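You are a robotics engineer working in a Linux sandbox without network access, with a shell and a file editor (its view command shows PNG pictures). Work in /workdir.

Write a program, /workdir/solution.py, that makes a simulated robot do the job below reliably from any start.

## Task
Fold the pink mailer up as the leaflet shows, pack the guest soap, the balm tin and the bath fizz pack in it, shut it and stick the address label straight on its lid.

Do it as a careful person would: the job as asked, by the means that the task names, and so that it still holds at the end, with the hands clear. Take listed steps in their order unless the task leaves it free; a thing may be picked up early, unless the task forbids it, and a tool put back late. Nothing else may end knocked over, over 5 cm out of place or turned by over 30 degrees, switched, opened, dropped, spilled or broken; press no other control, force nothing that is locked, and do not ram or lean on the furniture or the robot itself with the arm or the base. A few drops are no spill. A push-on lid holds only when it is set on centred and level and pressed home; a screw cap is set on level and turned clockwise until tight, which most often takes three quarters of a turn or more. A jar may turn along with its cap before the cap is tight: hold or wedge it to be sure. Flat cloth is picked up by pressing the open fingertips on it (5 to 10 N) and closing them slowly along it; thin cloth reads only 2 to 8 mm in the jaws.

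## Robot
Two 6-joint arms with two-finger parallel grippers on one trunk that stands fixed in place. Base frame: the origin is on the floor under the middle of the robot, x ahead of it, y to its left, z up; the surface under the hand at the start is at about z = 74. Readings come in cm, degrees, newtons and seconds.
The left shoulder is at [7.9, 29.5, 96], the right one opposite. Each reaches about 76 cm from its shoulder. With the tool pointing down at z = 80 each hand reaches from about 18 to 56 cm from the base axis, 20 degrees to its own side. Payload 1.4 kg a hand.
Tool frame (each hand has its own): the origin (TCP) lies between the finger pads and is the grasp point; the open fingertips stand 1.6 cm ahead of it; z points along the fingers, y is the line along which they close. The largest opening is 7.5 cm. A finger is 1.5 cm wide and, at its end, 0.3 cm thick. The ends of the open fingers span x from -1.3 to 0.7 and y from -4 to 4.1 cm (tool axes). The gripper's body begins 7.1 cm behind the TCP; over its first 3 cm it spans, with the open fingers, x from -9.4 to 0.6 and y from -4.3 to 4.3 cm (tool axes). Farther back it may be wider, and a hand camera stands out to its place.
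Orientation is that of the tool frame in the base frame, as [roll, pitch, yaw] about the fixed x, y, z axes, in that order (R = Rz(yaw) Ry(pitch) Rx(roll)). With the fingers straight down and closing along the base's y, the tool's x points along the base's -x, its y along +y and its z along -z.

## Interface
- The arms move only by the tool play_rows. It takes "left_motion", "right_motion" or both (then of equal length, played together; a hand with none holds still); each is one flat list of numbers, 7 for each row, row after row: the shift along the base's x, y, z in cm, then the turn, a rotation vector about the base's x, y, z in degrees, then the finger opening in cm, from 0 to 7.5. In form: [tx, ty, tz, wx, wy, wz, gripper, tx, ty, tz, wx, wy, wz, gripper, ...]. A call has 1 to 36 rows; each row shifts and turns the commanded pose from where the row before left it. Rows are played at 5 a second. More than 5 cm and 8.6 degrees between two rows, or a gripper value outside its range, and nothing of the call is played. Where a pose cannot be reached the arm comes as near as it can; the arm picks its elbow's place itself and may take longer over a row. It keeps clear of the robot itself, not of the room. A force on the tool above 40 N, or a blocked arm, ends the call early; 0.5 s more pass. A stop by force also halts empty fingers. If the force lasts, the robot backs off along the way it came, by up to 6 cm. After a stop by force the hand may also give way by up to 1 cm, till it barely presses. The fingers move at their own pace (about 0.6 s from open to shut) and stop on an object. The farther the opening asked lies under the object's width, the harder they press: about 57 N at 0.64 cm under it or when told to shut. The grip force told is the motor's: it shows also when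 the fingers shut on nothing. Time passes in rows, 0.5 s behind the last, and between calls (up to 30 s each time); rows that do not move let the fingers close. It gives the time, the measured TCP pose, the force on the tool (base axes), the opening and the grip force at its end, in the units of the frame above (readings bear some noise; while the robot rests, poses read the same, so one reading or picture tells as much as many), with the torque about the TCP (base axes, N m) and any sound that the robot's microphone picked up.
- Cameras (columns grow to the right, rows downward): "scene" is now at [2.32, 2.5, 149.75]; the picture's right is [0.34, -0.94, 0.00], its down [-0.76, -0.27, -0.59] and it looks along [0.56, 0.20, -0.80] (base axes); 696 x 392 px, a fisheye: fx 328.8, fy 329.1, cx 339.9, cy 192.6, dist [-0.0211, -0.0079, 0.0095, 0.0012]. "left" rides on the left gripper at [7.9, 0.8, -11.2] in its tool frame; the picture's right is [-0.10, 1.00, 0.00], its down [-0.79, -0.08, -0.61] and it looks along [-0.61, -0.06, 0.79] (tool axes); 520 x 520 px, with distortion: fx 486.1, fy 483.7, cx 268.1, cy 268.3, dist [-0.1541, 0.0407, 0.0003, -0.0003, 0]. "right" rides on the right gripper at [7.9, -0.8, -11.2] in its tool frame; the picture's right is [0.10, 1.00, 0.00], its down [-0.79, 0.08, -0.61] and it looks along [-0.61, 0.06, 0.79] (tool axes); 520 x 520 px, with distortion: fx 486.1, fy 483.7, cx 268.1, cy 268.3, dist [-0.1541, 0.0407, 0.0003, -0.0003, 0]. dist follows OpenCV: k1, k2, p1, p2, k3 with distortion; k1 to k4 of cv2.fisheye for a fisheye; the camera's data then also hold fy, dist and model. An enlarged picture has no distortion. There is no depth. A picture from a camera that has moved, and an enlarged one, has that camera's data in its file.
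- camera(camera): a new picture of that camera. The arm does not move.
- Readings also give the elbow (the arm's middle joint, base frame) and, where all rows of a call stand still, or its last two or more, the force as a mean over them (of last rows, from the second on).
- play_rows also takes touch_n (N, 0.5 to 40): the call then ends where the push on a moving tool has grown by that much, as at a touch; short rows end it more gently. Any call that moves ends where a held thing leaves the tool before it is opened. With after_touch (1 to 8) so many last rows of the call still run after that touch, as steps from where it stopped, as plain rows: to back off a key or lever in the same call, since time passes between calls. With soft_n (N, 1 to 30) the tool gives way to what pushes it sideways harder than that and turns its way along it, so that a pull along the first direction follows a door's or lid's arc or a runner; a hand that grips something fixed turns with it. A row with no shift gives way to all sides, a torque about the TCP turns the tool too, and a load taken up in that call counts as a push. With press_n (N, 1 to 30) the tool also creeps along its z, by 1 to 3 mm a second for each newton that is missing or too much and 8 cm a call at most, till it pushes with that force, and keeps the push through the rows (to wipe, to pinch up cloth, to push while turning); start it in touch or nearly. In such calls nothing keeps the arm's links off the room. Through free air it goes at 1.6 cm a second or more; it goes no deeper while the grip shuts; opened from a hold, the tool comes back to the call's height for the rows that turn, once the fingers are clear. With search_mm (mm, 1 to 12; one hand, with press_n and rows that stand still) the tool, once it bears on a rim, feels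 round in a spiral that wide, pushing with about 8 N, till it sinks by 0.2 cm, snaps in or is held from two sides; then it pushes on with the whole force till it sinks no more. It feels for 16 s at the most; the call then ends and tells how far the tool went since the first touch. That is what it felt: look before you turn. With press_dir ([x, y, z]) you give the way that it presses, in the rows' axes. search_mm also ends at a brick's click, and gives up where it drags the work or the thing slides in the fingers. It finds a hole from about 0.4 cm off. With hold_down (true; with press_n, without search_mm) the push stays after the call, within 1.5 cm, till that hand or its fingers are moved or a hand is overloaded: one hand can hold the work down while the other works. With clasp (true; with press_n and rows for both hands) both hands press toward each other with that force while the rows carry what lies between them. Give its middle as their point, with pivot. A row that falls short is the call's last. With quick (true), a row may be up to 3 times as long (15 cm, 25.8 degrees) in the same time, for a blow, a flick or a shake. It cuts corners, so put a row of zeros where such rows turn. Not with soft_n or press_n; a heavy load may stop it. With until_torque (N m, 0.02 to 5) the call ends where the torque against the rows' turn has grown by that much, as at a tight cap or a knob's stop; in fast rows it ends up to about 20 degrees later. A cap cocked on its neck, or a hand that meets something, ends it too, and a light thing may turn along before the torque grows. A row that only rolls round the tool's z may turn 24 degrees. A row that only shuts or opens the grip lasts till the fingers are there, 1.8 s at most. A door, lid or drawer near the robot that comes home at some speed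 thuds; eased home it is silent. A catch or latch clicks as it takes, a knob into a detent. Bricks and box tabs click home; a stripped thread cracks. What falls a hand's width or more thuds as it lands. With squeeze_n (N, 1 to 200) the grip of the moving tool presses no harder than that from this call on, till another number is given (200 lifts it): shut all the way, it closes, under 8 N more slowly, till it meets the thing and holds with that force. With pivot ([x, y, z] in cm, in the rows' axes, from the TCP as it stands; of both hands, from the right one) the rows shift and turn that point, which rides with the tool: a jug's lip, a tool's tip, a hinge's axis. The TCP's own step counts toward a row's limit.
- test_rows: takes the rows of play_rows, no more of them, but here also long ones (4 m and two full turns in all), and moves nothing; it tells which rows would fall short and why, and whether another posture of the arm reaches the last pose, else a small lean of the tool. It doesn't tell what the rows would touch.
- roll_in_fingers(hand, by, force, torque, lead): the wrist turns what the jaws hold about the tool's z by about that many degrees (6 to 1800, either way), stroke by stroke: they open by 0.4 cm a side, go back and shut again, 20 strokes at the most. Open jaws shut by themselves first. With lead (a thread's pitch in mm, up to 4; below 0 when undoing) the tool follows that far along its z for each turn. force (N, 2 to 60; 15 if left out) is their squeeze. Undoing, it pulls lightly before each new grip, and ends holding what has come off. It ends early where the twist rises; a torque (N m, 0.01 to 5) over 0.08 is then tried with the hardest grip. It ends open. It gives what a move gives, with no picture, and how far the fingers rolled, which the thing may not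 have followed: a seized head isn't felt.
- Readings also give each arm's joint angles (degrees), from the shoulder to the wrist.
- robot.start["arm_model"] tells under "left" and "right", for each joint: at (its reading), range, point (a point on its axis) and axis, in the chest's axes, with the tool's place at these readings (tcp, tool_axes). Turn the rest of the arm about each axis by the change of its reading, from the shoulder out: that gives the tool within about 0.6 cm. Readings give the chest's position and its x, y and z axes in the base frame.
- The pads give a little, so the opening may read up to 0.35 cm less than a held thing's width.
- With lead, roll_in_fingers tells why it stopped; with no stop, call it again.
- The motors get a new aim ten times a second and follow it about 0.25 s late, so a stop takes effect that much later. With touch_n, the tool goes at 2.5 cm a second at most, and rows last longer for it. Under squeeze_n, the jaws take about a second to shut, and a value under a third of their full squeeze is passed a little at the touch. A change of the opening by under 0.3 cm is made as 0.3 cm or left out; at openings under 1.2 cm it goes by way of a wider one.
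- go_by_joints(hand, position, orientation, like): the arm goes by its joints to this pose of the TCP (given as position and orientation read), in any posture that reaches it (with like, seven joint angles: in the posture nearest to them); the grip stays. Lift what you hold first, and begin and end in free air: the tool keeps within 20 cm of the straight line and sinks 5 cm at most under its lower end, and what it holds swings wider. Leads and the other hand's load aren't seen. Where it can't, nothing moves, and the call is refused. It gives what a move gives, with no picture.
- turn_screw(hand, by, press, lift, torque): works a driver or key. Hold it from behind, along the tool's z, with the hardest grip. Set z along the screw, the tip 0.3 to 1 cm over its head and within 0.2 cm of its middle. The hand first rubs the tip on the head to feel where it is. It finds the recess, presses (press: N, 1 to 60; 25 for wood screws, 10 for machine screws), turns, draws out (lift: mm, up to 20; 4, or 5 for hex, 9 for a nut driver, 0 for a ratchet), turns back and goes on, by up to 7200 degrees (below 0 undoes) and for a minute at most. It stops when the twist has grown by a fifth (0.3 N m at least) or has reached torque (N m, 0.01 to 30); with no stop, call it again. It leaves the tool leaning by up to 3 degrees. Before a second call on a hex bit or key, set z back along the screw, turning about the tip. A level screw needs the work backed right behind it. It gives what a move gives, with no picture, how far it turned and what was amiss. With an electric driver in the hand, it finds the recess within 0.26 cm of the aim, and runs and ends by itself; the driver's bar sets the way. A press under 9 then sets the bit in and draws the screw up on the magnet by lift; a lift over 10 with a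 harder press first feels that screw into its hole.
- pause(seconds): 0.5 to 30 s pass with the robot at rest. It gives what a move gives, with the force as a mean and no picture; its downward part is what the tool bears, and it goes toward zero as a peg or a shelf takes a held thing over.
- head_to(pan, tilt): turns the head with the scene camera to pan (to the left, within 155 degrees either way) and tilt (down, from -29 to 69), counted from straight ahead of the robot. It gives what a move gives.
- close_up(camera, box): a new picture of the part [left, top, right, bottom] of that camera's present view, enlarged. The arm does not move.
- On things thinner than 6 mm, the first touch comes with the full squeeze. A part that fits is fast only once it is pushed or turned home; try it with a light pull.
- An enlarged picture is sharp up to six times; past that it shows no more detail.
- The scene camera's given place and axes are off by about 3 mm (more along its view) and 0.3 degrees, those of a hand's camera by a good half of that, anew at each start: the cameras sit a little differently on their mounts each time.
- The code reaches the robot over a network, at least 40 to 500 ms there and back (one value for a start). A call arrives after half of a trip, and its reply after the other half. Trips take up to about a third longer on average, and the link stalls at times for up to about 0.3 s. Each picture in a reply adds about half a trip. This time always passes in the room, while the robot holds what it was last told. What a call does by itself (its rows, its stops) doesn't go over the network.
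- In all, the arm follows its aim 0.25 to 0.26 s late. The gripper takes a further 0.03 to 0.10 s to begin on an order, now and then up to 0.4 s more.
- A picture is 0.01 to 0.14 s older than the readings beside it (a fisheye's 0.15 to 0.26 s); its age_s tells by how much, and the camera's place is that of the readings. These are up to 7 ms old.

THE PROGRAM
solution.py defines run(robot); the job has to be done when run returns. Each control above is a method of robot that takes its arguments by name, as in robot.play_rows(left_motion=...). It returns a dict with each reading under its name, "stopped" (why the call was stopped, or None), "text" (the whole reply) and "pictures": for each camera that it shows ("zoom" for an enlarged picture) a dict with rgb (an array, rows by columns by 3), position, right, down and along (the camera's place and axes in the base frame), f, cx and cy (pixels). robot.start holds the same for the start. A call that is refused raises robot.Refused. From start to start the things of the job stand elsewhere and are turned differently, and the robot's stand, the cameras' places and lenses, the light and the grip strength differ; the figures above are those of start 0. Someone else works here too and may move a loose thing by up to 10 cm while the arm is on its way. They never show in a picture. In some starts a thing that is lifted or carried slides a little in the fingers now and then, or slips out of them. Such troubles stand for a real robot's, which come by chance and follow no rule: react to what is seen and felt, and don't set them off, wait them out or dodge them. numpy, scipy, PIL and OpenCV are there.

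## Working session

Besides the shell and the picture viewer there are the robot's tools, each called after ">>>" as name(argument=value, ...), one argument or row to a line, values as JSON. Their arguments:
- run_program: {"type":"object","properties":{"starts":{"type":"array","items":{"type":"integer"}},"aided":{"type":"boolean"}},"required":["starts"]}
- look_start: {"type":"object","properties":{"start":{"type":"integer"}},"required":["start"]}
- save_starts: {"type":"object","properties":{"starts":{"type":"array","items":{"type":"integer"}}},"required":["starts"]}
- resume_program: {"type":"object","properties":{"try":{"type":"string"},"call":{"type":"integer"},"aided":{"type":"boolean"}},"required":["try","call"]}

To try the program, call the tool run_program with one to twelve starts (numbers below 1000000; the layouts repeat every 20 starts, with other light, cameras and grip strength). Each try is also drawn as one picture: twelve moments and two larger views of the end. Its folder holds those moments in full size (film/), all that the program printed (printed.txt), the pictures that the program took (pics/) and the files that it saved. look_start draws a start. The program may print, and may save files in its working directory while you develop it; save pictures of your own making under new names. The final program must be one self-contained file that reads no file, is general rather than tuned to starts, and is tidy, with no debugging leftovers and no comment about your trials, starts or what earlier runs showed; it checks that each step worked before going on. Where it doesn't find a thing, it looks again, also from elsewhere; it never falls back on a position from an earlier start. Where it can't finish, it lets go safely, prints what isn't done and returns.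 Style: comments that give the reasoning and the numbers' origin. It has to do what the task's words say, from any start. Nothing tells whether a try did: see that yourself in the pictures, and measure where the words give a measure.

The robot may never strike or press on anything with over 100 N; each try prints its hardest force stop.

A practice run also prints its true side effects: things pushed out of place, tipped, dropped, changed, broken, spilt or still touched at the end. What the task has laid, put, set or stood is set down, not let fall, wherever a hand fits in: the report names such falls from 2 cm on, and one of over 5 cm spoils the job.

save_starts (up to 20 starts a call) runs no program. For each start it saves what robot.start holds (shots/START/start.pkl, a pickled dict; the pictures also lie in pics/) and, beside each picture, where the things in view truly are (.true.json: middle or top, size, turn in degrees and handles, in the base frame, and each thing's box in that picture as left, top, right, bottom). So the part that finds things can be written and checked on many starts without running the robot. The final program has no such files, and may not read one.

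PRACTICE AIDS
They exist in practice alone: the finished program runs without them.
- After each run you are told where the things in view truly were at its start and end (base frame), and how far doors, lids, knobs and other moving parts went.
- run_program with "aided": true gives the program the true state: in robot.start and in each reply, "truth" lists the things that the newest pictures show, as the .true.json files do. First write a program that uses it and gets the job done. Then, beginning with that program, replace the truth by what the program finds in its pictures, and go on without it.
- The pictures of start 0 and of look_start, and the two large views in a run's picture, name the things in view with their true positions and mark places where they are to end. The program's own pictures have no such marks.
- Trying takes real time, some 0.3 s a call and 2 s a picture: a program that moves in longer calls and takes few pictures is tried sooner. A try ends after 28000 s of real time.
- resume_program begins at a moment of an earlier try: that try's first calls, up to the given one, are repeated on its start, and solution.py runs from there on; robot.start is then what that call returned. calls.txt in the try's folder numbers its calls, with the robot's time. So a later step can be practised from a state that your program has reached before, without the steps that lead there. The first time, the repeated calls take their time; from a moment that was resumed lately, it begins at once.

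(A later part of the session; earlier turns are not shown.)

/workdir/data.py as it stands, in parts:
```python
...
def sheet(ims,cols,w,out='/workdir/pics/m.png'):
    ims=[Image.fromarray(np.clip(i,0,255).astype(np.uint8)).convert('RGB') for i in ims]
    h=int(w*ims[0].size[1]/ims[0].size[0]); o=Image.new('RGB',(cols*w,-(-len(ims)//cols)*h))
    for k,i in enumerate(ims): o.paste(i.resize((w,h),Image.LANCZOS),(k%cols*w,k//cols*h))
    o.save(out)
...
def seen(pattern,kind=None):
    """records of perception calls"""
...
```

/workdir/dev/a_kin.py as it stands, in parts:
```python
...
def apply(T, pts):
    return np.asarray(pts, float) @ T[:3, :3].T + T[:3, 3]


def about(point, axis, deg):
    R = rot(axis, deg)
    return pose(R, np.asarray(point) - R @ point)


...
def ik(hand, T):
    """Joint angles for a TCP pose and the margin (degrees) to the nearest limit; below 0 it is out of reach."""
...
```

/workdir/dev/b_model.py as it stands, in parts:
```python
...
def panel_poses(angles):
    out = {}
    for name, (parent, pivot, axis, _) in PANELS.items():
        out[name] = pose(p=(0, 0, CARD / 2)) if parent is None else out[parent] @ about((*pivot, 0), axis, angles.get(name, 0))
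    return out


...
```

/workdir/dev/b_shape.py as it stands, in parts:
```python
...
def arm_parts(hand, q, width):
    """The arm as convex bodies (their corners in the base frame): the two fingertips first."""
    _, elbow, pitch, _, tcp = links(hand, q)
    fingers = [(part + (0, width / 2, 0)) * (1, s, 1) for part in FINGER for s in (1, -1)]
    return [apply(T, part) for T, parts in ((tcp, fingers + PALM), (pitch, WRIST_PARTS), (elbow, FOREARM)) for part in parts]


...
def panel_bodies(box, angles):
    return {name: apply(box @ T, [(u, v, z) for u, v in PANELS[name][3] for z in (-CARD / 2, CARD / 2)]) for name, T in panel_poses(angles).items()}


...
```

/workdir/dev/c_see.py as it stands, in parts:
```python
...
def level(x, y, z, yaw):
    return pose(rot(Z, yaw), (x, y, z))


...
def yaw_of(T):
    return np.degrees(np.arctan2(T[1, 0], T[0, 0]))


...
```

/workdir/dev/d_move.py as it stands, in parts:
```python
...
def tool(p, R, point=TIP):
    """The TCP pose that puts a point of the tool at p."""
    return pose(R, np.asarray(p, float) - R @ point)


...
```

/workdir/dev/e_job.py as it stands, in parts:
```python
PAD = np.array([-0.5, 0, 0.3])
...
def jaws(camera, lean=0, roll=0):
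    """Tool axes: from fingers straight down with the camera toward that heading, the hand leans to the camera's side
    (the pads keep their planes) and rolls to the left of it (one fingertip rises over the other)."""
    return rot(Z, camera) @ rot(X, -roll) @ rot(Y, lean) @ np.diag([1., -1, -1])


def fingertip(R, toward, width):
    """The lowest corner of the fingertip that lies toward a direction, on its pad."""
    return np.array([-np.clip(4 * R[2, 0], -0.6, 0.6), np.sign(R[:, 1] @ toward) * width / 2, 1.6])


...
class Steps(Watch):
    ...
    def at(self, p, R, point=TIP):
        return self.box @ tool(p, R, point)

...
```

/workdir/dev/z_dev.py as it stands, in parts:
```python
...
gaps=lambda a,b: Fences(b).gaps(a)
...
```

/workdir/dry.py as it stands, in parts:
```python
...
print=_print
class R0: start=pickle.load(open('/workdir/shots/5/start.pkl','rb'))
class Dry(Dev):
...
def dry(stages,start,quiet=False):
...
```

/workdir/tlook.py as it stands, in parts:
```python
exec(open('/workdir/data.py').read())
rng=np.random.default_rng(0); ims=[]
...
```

```bash
cd /workdir; cat > /tmp/hg2.py <<'E'
exec(open('/workdir/dry.py').read().split("CK=None")[0])
j=Dry(R0)
def gap(x=41,y=0,yaw=0,hl=39,rl=35,ru=-0.3,ear=90,roll=0,veer=0,z=1.8,out=6.2,w=2.9):
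    j.box=level(x,y,74,yaw)
    E=panel_poses({'back':87,'left back ear':90})['left back ear']
    H=j.box@about((5.5,8.48,0),Z,ear-90)@tool(apply(E,(8.7,12.4,0)),jaws(180,hl),PAD)
    R=jaws(180+veer,rl,roll); T=j.at((ru,-out,z),R,fingertip(R,Y,w))
    A,B=arm_parts('left',ik('left',H)[0],0),arm_parts('right',ik('right',T)[0],w)
    card=list(panel_bodies(j.box,{'back':87,'front':88,'left back ear':90,'right back ear':90,'left front ear':90,'right front ear':90}).values())
    return f"{gaps(A,B).min():4.1f}"
for k,vals in dict(x=(38,41,44,47),y=(-9,-6,0,6,9),yaw=(-10,0,10),hl=(33,39,45,50),rl=(25,30,35,40,45),ru=(-1.5,-.3,1),ear=(80,85,90,97),roll=(0,3,6),veer=(0,5)).items():
    print(k,*[f'{v}:{gap(**{k:v})}' for v in vals])
E
python3 /tmp/hg2.py; for r in 112_start13 112_start11 112_start17 112_start2 107_start0 107_start4 107_start14 107_start16 107_start18; do echo $r $(awk '/== front done/,/== walls done/' runs/$r/log.txt | grep -o "[LR]Be=[0-9]*" | awk -F= '{if(p[$1]!=$2)printf "%s%s ",substr($1,1,1),$2; p[$1]=$2}' | cut -c1-150); done
```

```text
x 38: 0.2 41: 0.7 44: 1.1 47: 1.5
y -9: 1.3 -6: 0.8 0: 0.7 6: 1.6 9: 2.3
yaw -10: 2.1 0: 0.7 10: 1.2
hl 33: 1.7 39: 0.7 45: 0.6 50: 1.6
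rl 25: 1.6 30: 0.6 35: 0.7 40: 1.6 45: 2.7
ru -1.5: 1.3 -0.3: 0.7 1: 0.4
ear 80: 2.9 85: 1.8 90: 0.7 97:-0.6
roll 0: 0.7 3: 1.5 6: 2.5
veer 0: 0.7 5: 1.1
112_start13 L88 R89 L90 L94 L96 L95 L97 L96 R90 R89 R90 R89 R90 L97 R89 R90 L89
112_start11 L87 R88 L90 L92 L93 L92 L94 R89 R90 R89 R90 R88 R89 L95 R90 L88 L90 L89 L90 L88 L89 L90 L88 L89 L90
112_start17 L88 R89 L90 L91 L90 L92 R90 R89 L93 R90 L88 L90 L89 L90
112_start2 L89 R89 L90 L95 L96 L98 L99 L98 L97 L98 R90 R89 R90 L90 L89
107_start0 L87 R91 R90 R95 R97 R96 R89 R88 R89 R91 R87 R88 L90 R89 L89 R79 R78 L90 R79 R80 R81 R82 L91 L90 R84 R85 R86 R85 R84 R90 R89 R90 R89 R90
107_start4 R87 L88 R90 R84 R83 R84 R85 L90 R87 R86 R87 R90 R89 R90
107_start14 R86 L88 R89 R90 R85 R84 R86 L90 L89 L90 R87 L89 R85 L88 R84 L89 R85 L90 R90 R89 R90 R88 R89 R90
107_start16 L87 R89 L89 R88 L92 L85 L84 L85 L87 L88 R90 L89 L88 L90 L89 L90
107_start18 R88 L89 R90 R102 R103 R114 R111 R92 R90 R91 R88 R90 L90 L89 L90 L89 R83 L90 L89 L90 R84 R90 R89 R90
```

```bash
cd /workdir; ./P 112_start2 186 258 | cut -c1-190
```

```text
186 r[-1.1 -3.3 9.4] e[0.2 0.1 0.3] f[-0.8 -0.7 1. ] w0.0/45 box[-0. -0.3 0.2] 0/0
187 l[-15.5 44.8 22.1] e[-0.1 -0.3 -0.3] f[-0.1 0.9 3.2] w0.0/43 r[-10.3 -46.9 22.3] e[-0.1 -0.1 -0.1] f[0.6 0.7 3.2] w0.0/44 box[-0. -0.3 0.2] 0/0
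188 @ 224 box[-0. -0.1 0.2] 0/0
189 l[5.6 8.1 8.1] e[-0.1 -0.4 -0.1] f[0.5 1. 2.2] w3.5/0 box[-0. -0.1 0.2] 0/0
190 @ 227 box[-0. -0.1 0.2] -0/0
191 l[5.2 8.2 3.8] e[-0.2 -0.3 -0.1] f[1.2 0.8 3.5] w3.5/0 box[-0. -0.1 0.2] -0/0
192 l[5.2 8.2 3.8] e[-0.3 -0.3 -0. ] f[1.2 0.8 3.1] w0.2/58 box[-0.1 -0.5 0.2] -0/0
193 l[4.5 8.4 2.6] e[-0.6 -0.1 -0.3] f[ 2.5 0. -1.6] w0.2/58 box[1.6 0.1 0.5] -3/4 B=84 LBe=95
194 l[1.4 8.2 3.1] e[-0.4 0. 0.1] f[ 7.8 -1.5 -18.9] w0.2/58 box[-1.3 0. 0.1] -5/0
195 @ 232 box[ 0. -0.1 0.1] 0/0
196 l[2.5 7.9 3. ] e[-0.5 -0.5 -0.1] f[ 5.3 0.1 -18.1] w0.2/58 box[ 0.9 -0.4 0.3] 2/1 LBe=98
197 @ 234 box[-0.1 -0.2 0.3] -0/1
198 r[ -0.8 -22.1 1.9] e[-0.5 -0.1 -0.6] f[-1.1 -0.6 2.5] w0.0/44 box[ 0. -0.2 0.3] -0/1
199 l[2. 8.6 3.1] e[-0.4 -0.4 -0. ] f[ 11.7 -2.4 -26.7] w0.2/58 box[ 0. -0.1 1.3] -0/8 Lo=8
200 r[ -1. -19.5 0.7] e[-0.7 -1.2 -1. ] f[ 2.6 4.7 -5. ] w0.0/45 box[ 0. -0. 1.3] -0/8
201 l[2.3 8.3 3. ] e[-0.1 -0.3 -0.1] f[ 2.9 -0.1 -15.6] w0.2/58 r[ -0.8 -18.9 0.9] e[-0.5 -0.9 -0.8] f[ 1.2 4.2 -1.4] w0.0/44 box[0.4 0.2 0.4] -2/1 Ri=6 Ro=9 Rt=7
202 r[ -0.1 -18.1 2.2] e[ 0.2 -0.8 -0. ] f[ 3.3 6.1 -6.3] w0.0/45 box[0.3 0.1 0.2] 2/0 Ri=12 Ro=14 Rt=13
203 r[ 0.3 -15.2 5. ] e[0.6 0.3 0.8] f[-0.4 1.8 -0.8] w0.0/44 box[0.4 0.1 0.2] 2/0 Ri=15 Ro=21 Rt=34
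204 r[ 0.2 -13.1 6.9] e[ 0.5 -0.2 0.4] f[ 1. 3.4 -3.9] w1.7/0 box[0.4 0.1 0.2] 2/0 Ri=8 Ro=45 Rt=29
205 r[ 0. -9.9 8.2] e[0.3 0.5 0.6] f[-0.6 1. -0.8] w3.5/0 box[0.3 0.2 0.2] 0/0 RFe=88 Ri=6 Ro=71 Rt=25
206 r[-0.3 -6.5 8. ] e[-0. 0.5 0.1] f[ 0.3 2.3 -3.6] w5.0/0 box[0.2 0.2 0.2] 0/0 RFe=90 Ri=8 Ro=90 Rt=32
207 r[-0.3 -5.2 5.5] e[-0. -0.4 -0.4] f[-1.4 0.6 -1. ] w5.0/0 box[0.2 0.2 0.1] 0/0 Ri=11 Rt=81
208 r[-0.1 -4.8 3.1] e[0.2 0.4 0.2] f[-1.7 -1.7 0.3] w3.9/0 box[0.2 0.3 0.2] 0/0 Ri=36 Rt=93
209 r[ 0. -5.7 2. ] e[0.3 0.5 0.2] f[-1.3 -1.6 -0.8] w2.9/1 box[0.2 0.3 0.1] 0/0 Ri=58
210 r[-0. -7.7 2. ] e[0.3 0.8 0.1] f[-0.6 -1.6 -0.3] w1.8/9 box[0.2 0.3 0.2] 0/0 Ri=82 Rt=84
211 r[-0.4 -7.9 1.4] e[-0.1 0.6 0.4] f[ 0.5 -0.5 -19. ] w1.8/11 box[0.2 0.3 0.1] 0/0
   !! 212 ['heard: click, click']
212 r[-0.4 -8.3 1.2] e[-0.1 0.2 0.2] f[ 0.3 -0.2 -19.2] w0.9/58 box[0.2 0.3 0.1] 0/0 Ri=100 Rt=81
213 r[ 0.2 -8.2 7.8] e[0.1 0.1 0.3] f[-0.4 -0.3 0.1] w2.5/0 box[0.2 0.3 0.2] 0/1
214 r[-14.1 -46.8 22.5] e[-0.1 -0.2 0.1] f[0.6 1.1 2.1] w2.5/0 box[0.2 0.4 0.2] 0/1 F=88
215 @ 253 box[ 0.2 -0. 0.2] 0/1
216 r[-0.3 -8.6 6.9] e[-0.7 -0.2 -0.6] f[ 2.1 0.2 -2.1] w3.4/0 box[ 0.2 -0. 0.2] 0/1
217 r[-0.1 -8.7 1. ] e[-0.5 -0.2 -0.5] f[ 2.2 0.2 -4.2] w3.4/0 box[ 0.2 -0. 0.2] 0/1
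218 r[-0. -8.5 1.1] e[-0.4 -0. -0.4] f[ 2.9 0. -5.7] w0.8/58 box[ 0.2 -0.1 0.2] 0/1
219 r[-0.6 -8.7 2.2] e[-0.6 -0.2 -0.6] f[ 1.9 -0.2 -15.7] w0.8/58
220 @ 259 box[ 0.2 -0.3 0.2] 1/1
221 l[2.4 7.9 8.1] e[-0. -0.1 0.4] f[ 3.2 -0.3 -4.2] w4.0/0 box[ 0.2 -0.3 0.2] 1/1 LBe=90 LFe=69
222 l[-1. 21.7 1.9] e[-0.7 -0.3 -0.6] f[-4. 3.5 7.3] w0.0/42 box[ 0.2 -0.3 0.2] 1/1
223 r[-0.6 -9.3 2.1] e[-0.7 -0.3 -0.7] f[ 5.8 1.6 -23. ] w0.8/58 box[ 0. -0.5 1.2] 1/7
224 l[-0.8 19.3 0.9] e[-0.5 1. -0.8] f[-0. -2.1 -0. ] w0.0/42 box[ 0.1 -0.6 1.2] 1/7
225 l[-0.9 18.8 0.9] e[-0.6 0.8 -0.8] f[-1.8 -1.7 3.5] w0.0/42 r[-0.5 -9.2 2.1] e[-0.6 -0.6 -0.7] f[ 0.1 -0.1 -13. ] w0.8/58 box[ 0.2 -0.7 0.2] 2/0 Li=5 Lo=8 Lt=6
226 l[-0.5 18.5 2. ] e[-0.2 1.2 -0.2] f[ 0.3 -3.8 0.5] w0.0/42 box[ 0.3 -0.5 0.1] 1/0 Li=10 Lt=11
227 l[ 0.2 15.3 4.9] e[ 0.5 -0.2 0.7] f[-4.3 1.5 7.5] w0.0/42 box[ 0.4 -0.6 0.1] 0/0 Li=19 Lo=11 Lt=42
228 l[-0.1 12.8 6.8] e[ 0.2 -0.1 0.3] f[-1.8 0. 2.2] w1.7/0 box[ 0.4 -0.6 0.1] 0/0 Li=17 Lo=13 Lt=73
229 l[-0.4 9.1 8.4] e[-0.1 -1.2 0.8] f[-1.3 1.7 1.6] w3.5/0 box[ 0.4 -0.6 0.1] 0/0 Li=5
230 l[-1.2 5.8 7.3] e[-0.9 -0.7 -0.4] f[-1.1 2. 2. ] w5.1/0 box[ 0.4 -0.6 0.2] 0/0 Lt=35
231 l[-0.6 4.6 4.9] e[-0.3 -0.1 -0.3] f[-2.2 2.3 4. ] w4.8/0 box[ 0.4 -0.6 0.1] 0/0 LFe=68
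232 l[0. 5.1 2.7] e[ 0.3 -0.4 0.2] f[-0.4 0.8 -0.3] w3.6/0 box[ 0.4 -0.6 0.1] 0/0 LFe=65
233 l[-0. 6. 1.9] e[ 0.3 -0.2 0.1] f[-0.7 0.6 -0.3] w2.9/0 box[ 0.4 -0.6 0.1] 0/0 LFe=58
234 l[-0.4 8.2 2. ] e[-0.1 -0.3 0.1] f[ 2.6 0.1 -5.6] w0.0/16 box[ 0.4 -0.6 0.1] 0/0 LFe=66
235 l[-1.8 8.7 0. ] e[-1.5 0.2 -1. ] f[ 3. -0.1 -22.2] w0.0/16 box[ 0.4 -0.6 0.1] 0/0 LFe=14
236 l[-1.7 8.7 0. ] e[-1.4 0.2 -1. ] f[ 2.8 -0.1 -21.9] w0.0/16
237 l[-1. 8.5 6.8] e[ 0.2 -0.2 0.4] f[ 0.9 -0. -2.6] w0.0/16 box[ 0.4 -0.6 0.1] 0/0 LFe=40
238 l[-18.6 44.9 22.7] e[-0.2 0. 0.3] f[ 0.2 -0.3 0.4] w0.0/16 box[ 0.4 -0.6 0.1] 0/0
   SEE 239 [-0.6 -0.1 -0.4]
239 @ 279 box[ 0.4 -0. 0.1] 0/0
240 l[-1. 21.8 1.9] e[-0.7 -0.2 -0.6] f[-4.2 3.7 8.3] w0.0/16 box[ 0.4 -0. 0.1] 0/0
241 r[-0.6 -9. 2.1] e[-0.7 -0.8 -0.8] f[ 3.9 1.7 -20. ] w0.8/58 box[ 0.2 -0.3 1.1] 1/6
242 l[-0.8 18.2 1.4] e[-0.5 -0.1 -0.3] f[-1.5 1.6 3. ] w0.0/16 box[ 0.2 -0.3 1.1] 1/6
243 l[-0.8 17.7 1.5] e[-0.5 -0.3 -0.2] f[-1.3 0.5 3.1] w0.0/16 r[-0.7 -8.6 2.1] e[-0.8 -0.8 -0.7] f[ 0.6 0.2 -13.4] w0.8/58 box[ 0.2 -0.2 0.2] 1/0 Li=7 Lo=3 Lt=40
244 l[-0.3 16.8 2.7] e[-0. -0.6 0.5] f[-2.5 2.3 4.9] w0.0/16 box[ 0.4 -0.1 0.2] 1/0 Li=9 Lt=49
245 l[-0.1 14.9 5.1] e[0.2 0.2 0.2] f[-0.9 -0.6 1.6] w0.0/16 box[ 0.4 -0.1 0.2] 1/0 Li=13 Lt=67
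246 l[ 0. 12.1 7.5] e[ 0.3 -0.4 0.7] f[-2.4 1.9 3.2] w2.0/0 box[ 0.4 -0.1 0.1] 1/0 Li=5 Lt=40
247 l[-0.5 8.4 8.4] e[-0.2 -0.9 0.6] f[-0.6 1.2 0.7] w4.2/0 box[ 0.4 -0.1 0.1] 1/0
248 l[-0.9 5.5 7. ] e[-0.6 -0.3 -0.4] f[-1.8 2.3 3.8] w5.2/0 box[ 0.4 -0.1 0.1] 1/0
249 l[-1.1 4.7 4.1] e[-0.8 0. -0.6] f[-0.7 1.5 2.2] w4.8/0 box[ 0.4 -0.1 0.1] 1/0 Lt=38
250 l[-0.8 5.9 1.5] e[-0.5 -0.2 -0.4] f[0.3 1.1 0.3] w3.0/0
251 l[-0.7 6.4 1.5] e[-0.4 0.2 -0.3] f[ 1.1 -0.1 -2.1] w3.0/0 box[ 0.4 -0.1 0.1] 1/0
252 l[-0.5 8.2 2. ] e[-0.2 -0.3 0.1] f[ 3.4 -0. -6.6] w0.1/0 box[ 0.4 -0.1 0.1] 1/0
253 l[-2. 8.8 0. ] e[-1.7 0.3 -1. ] f[ 3.4 -0.1 -22.5] w0.1/0 box[ 0.4 -0.1 0.1] 1/0 LFe=10
254 l[-2. 8.8 0. ] e[-1.7 0.3 -1. ] f[ 3.5 -0.1 -22.7] w0.1/0
255 l[-1.3 8.5 6.8] e[ 0.1 -0.3 0.4] f[ 1.8 -0. -4.1] w0.1/0 box[ 0.4 -0.1 0.1] 1/0 LFe=36
256 l[-18.4 45.3 22.7] e[-0.3 -0.1 0.3] f[0.1 0.1 0.8] w0.1/0 box[ 0.4 -0.1 0.1] 1/0
   SEE 257 [-0.6 -0.  -1.4] front:89>94
257 @ 298 box[ 0.4 -0.1 0.1] 1/0
258 l[-0.9 21.8 1.9] e[-0.6 -0.2 -0.6] f[-4.4 3.7 8.6] w0.1/0 box[ 0.4 -0.1 0.1] 1/0
```

```bash
cd /workdir; grep -E "@|best|nominal|Mishap" runs/112_start6/log.txt | cut -c1-150 | head -70; python3 - <<'E'
exec(open('/workdir/data.py').read())
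o=None
for d in seen('112_start6','look'):
    t=(*d.box[:2,3].round(1).tolist(),round(yaw_of(d.box)))
    if o is None or np.abs(np.subtract(t,o)).max()>.4: print(d.n,t,end='; ')
    o=t
E
```

```text
31 @ 039 box[-0.9 0.4 0.1] 0/0
   nominal back_ears 0.5 {'feeder': 0.2, 'clutter': 5.5, 'trunk': 0.2}
   best back_ears 6.1 [(32.0, 2.0, 0), None] {'clutter': 5.0, 'trunk': 0.3}
   nominal back_ears 0.0 {'feeder': 0.3, 'clutter': 0.9, 'trunk': 16.0, 'shoulder': 11.2, 'reach': 1.4}
   nominal back_ears 0.5 {'feeder': 0.3, 'clutter': 0.9, 'trunk': 7.9, 'shoulder': 2.0, 'hands': 1.0}
   best back_ears 1.0 [((15, 6), (0, -14.5)), 115] {}
42 @ 051 box[-0.9 0.4 0.1] 0/0
49 @ 061 box[-0.8 0.1 0.2] 0/0
   nominal back_ears 0.0 {'feeder': 0.4, 'clutter': 2.7, 'trunk': 7.7, 'shoulder': 0.9}
   nominal back_ears 0.5 {'feeder': 0.4, 'clutter': 2.7, 'trunk': 1.7}
   best back_ears 4.0 [((3, 9), (0, -14.5)), 70] {'clutter': 2.7}
51 @ 064 box[-1.6 0. 0.2] 2/0
58 @ 074 box[-0.9 -0. 0.2] 0/0
   nominal back_ears 0.0 {'feeder': 0.4, 'clutter': 5.0, 'trunk': 2.9}
   best back_ears 5.7 [((0, 14.5), (0, -14.5)), 95] {'feeder': 0.4, 'clutter': 5.0}
60 @ 077 box[-0.9 -0.1 0.2] 0/0
67 @ 086 box[-0.9 -0. 0.2] -0/0
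   nominal back_ears 0.0 {'feeder': 0.4, 'clutter': 5.0, 'trunk': 0.1}
   best back_ears 5.4 [((0, 14.5), (0, -14.5)), 115] {'feeder': 0.4, 'clutter': 5.0, 'trunk': 0.1}
69 @ 089 box[-0.9 -0.1 0.2] -0/0
76 @ 098 box[-0.9 -0.1 0.2] 0/0
   nominal back_ears 0.0 {'feeder': 0.3, 'clutter': 5.0}
   best back_ears 5.2 [((0, 14.5), (0, -14.5)), 115] {'feeder': 0.3, 'clutter': 5.0}
78 @ 100 box[-0.8 -0.1 0.2] 0/0
85 @ 109 box[-0.9 -0. 0.2] 1/0
   nominal back_ears 0.0 {'feeder': 0.3, 'clutter': 5.0}
   best back_ears 5.2 [((0, 14.5), (0, -14.5)), 115] {'feeder': 0.3, 'clutter': 5.0}
87 @ 111 box[-0.9 -0. 0.2] 1/0
94 @ 120 box[-0.9 -0. 0.2] -0/0
   nominal back_ears 0.0 {'feeder': 0.3, 'clutter': 5.0}
   best back_ears 5.2 [((0, 14.5), (0, -14.5)), 115] {'feeder': 0.3, 'clutter': 5.0}
96 @ 122 box[-0.9 -0. 0.2] -0/0
103 @ 131 box[-0.9 -0.1 0.2] 1/0
Mishap while trying to fold the left back ear: could not lay the mailer out.
104 @ 132 box[-0.9 -0.1 0.2] 1/0
   nominal back_ears 0.5 {'feeder': 0.2, 'clutter': 5.5, 'trunk': 0.1}
   best back_ears 5.9 [(32.0, 2.0, 0), None] {'clutter': 5.0, 'trunk': 0.2}
   nominal back_ears 0.0 {'feeder': 0.3, 'clutter': 5.0}
   best back_ears 5.2 [((0, 14.5), (0, -14.5)), 115] {'feeder': 0.3, 'clutter': 5.0}
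106 @ 135 box[-0.9 -0.1 0.2] 1/0
113 @ 143 box[-0.9 -0.1 0.2] 1/0
   nominal back_ears 0.0 {'feeder': 0.3, 'clutter': 5.0}
   best back_ears 5.2 [((0, 14.5), (0, -14.5)), 115] {'feeder': 0.3, 'clutter': 5.0}
115 @ 145 box[-0.9 -0.1 0.2] 1/0
122 @ 153 box[-0.8 -0. 0.2] 1/0
   nominal back_ears 0.0 {'feeder': 0.3, 'clutter': 5.0}
   best back_ears 5.2 [((0, 14.5), (0, -14.5)), 115] {'feeder': 0.3, 'clutter': 5.0}
124 @ 156 box[-0.8 -0.1 0.2] 1/0
131 @ 164 box[-0.9 -0.1 0.2] 1/0
   nominal back_ears 0.0 {'feeder': 0.3, 'clutter': 5.0}
   best back_ears 5.2 [((0, 14.5), (0, -14.5)), 115] {'feeder': 0.3, 'clutter': 5.0}
133 @ 166 box[-0.9 -0.1 0.2] 1/0
140 @ 174 box[-0.8 -0.1 0.2] 0/0
   nominal back_ears 0.0 {'feeder': 0.3, 'clutter': 5.0}
   best back_ears 5.2 [((0, 14.5), (0, -14.5)), 115] {'feeder': 0.3, 'clutter': 5.0}
142 @ 176 box[-0.9 -0.1 0.2] 0/0
149 @ 184 box[-0.8 -0.1 0.2] 0/0
   nominal back_ears 0.0 {'feeder': 0.3, 'clutter': 5.0}
   best back_ears 5.2 [((0, 14.5), (0, -14.5)), 115] {'feeder': 0.3, 'clutter': 5.0}
151 @ 186 box[-0.8 -0.1 0.2] 0/0
158 @ 194 box[-0.8 -0.1 0.2] 0/0
   nominal back_ears 0.0 {'feeder': 0.3, 'clutter': 5.0}
   best back_ears 5.2 [((0, 14.5), (0, -14.5)), 115] {'feeder': 0.3, 'clutter': 5.0}
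160 @ 197 box[-0.8 -0.1 0.2] 0/0
167 @ 204 box[-0.9 -0.1 0.2] 0/0
Mishap while trying to fold the left back ear: could not lay the mailer out.
168 @ 205 box[-0.8 -0.1 0.2] 0/0
   nominal back_ears 0.5 {'feeder': 0.2, 'clutter': 5.5, 'trunk': 0.1}
   best back_ears 5.9 [(32.0, 2.0, 0), None] {'clutter': 5.0, 'trunk': 0.2}
   nominal back_ears 0.0 {'feeder': 0.3, 'clutter': 5.0}
31 (24.3, 8.3, 33); 49 (27.0, 6.2, 22); 51 (27.5, 5.3, 22); 58 (29.8, 3.7, 11); 60 (29.8, 3.6, 12); 67 (32.0, 2.0, 0); 69 (30.3, 3.0, 9); 76 (32.0, 2.0, 0); 78 (30.2, 2.9, 8); 85 (32.0, 2.0, 0); 87 (30.2, 2.8, 7); 94 (32.0, 2.0, 0); 96 (30.4, 2.7, 7); 103 (32.0, 2.0, 0); 104 (30.4, 2.7, 6); 113 (32.0, 2.0, 0); 115 (30.5, 2.7, 6); 122 (32.0, 2.0, 0); 124 (30.5, 2.6, 6); 131 (32.0, 2.0, 0); 133 (30.6, 2.7, 6); 140 (32.0, 2.0, 0); 142 (30.6, 2.5, 6); 149 (32.0, 2.0, 0); 151 (30.6, 2.5, 6); 158 (32.0, 2.0, 0); 160 (30.6, 2.5, 6); 167 (32.0, 2.0, 0); 168 (30.8, 2.5, 6); 177 (32.0, 2.0, 0); 179 (30.9, 2.4, 6); 186 (32.0, 2.0, 0); 188 (31.0, 2.4, 5); 195 (32.0, 2.0, 0); 197 (31.1, 2.4, 5); 204 (32.0, 2.0, 0); 206 (31.2, 2.2, 5); 213 (32.0, 2.0, 0); 215 (31.2, 2.3, 5); 222 (32.0, 2.0, 0); 224 (31.3, 2.2, 5); 231 (32.0, 2.0, 0); 232 (31.3, 2.3, 5); 241 (32.0, 2.0, 0); 243 (31.3, 2.4, 5); 250 (32.0, 2.0, 0); 252 (31.4, 2.3, 5); 259 (32.0, 2.0, 0); 261 (31.5, 2.4, 5); 
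```

```bash
cd /workdir; ./P 112_start2 42 66 | cut -c1-170;  grep -E "best|nominal" runs/112_start2/log.txt | head -4 | cut -c1-200; python3 - <<'E'
exec(open('/workdir/data.py').read())
D=[d for d in seen('112_start2','look')]
print([d.n for d in D[:10]], [(k,t['centre']) for d in D[:12:3] for k,t in d.truth.items() if 'shirt' in k])
sheet([d.view.rgb for d in D[:8]],4,400)
E
```

```text
43 l[19.5 -0.3 4.8] e[-0.5 -0.3 -0.2] f[0.3 0.5 0.9] w0.0/45
44 @ 054 box[-0.2 -0.1 0.2] -0/0
45 l[23.8 -0.4 2.4] e[-0.2 -0.3 0.4] f[-0.6 1. 0.9] w0.0/44
46 r[0.8 0.3 7.2] e[-0.4 -0.2 -0.4] f[ 0.2 -0.1 1.1] w2.0/0
47 r[ 0.8 -0. -0. ] e[-0.2 -0. -0.3] f[-0.5 -0.7 -9.8] w2.0/0 box[-0.2 -0.1 0.1] -0/0
48 r[-12.9 -0.8 -0.1] e[-0.9 -0.8 -0.4] f[ -3.6 3.2 -17.9] w2.0/0 box[-8.4 -0.8 0.1] 2/0
49 r[-5.3 -0.2 7.7] e[0.4 0.2 0.4] f[ 0.8 1.5 -4.1] w2.0/0 box[-1.4 -0.9 0.1] 2/0
50 l[26.7 0.2 4.2] e[-0.2 0.2 -0.8] f[ 0.4 -0.4 0.2] w0.0/44
51 l[-10.9 52.4 22.7] e[-0.1 -0.1 0.3] f[-0.1 0. 0.5] w0.0/44 r[-16. -39.5 22.6] e[ 0.2 -0.1 0.2] f[-0.4 0.1 -0.8] w2.0/0
52 @ 065 box[-0.1 -0.1 0.1] -0/0
53 l[ 0.4 12.9 7.3] e[-0.4 0.1 -0.2] f[0.4 0.3 1. ] w1.9/0
54 @ 068 box[-0.1 -0.1 0.1] -0/0
55 l[ 0.6 13.1 0.3] e[-0.1 -0.2 0. ] f[-0.2 1.1 -3.9] w1.9/0
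56 r[ 0.9 -15.4 7.3] e[-0.4 -0.1 -0.2] f[ 0.7 0.2 -0.4] w2.0/0
57 r[ 1.1 -15.7 0.2] e[ 0.1 0. -0. ] f[-0.2 0. -7. ] w2.0/0 box[-0.1 -0.1 0.2] -0/0
58 l[-2.9 19.3 0.3] e[-0.6 0. -0. ] f[-1.1 4.7 -0.4] w1.9/0 r[ -4.6 -10. 0.2] e[-0.5 -0.3 -0. ] f[ -1.1 4.1 -11.3] w2.0/1 box[-3.4 4.9 0.2] -4/0
59 l[-0.5 14.7 8.2] e[ 0.6 -0.5 0.7] f[-0.7 0.9 0.5] w1.9/0 r[ -0.4 -12.9 8.1] e[0.9 0.3 0.6] f[-0.5 0.4 -3. ] w2.0/0 box[-0.9 1.3 0.2] -3/0
60 l[-7.7 49.5 22.8] e[-0.1 -0.2 0.4] f[-0.2 0.4 -0.4] w1.9/0 r[-11.6 -42.2 22.6] e[0. 0. 0.2] f[-0.2 -0.1 -0.5] w2.0/0
61 @ 077 box[-0. -0.2 0.2] -0/0
62 l[ 0.4 13.4 7.3] e[-0.4 0.1 -0.2] f[0.4 0.8 2.4] w1.9/0
63 @ 080 box[-0. -0.2 0.2] -0/0
64 l[ 0.5 13.5 0.3] e[-0.1 -0.4 0. ] f[-0.3 1.6 -2.5] w1.9/0 box[-0. -0.2 0.1] -0/0
65 r[ 0.5 -14.8 7.3] e[-0.4 -0.1 -0.2] f[ 0.8 0.5 -1.7] w2.0/0
66 r[ 0.9 -15.1 0.2] e[ 0.3 0.1 -0. ] f[-0.2 0.6 -9.3] w2.0/0 box[-0. -0.2 0.2] -0/0
   nominal back_ears 0.0 {'feeder': 1.2, 'clutter': 5.0, 'hands': 1.1, 'reach': 0.1}
   best back_ears 6.6 ['left', -20, 90] {'feeder': 1.2, 'clutter': 5.0}
[33, 44, 52, 54, 61, 63, 70, 72, 91, 93] [('yellow t-shirt', [72.5, -9.5, 76.3]), ('yellow t-shirt', [72.5, -9.5, 76.3]), ('yellow t-shirt', [72.5, -9.5, 76.3])]
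```

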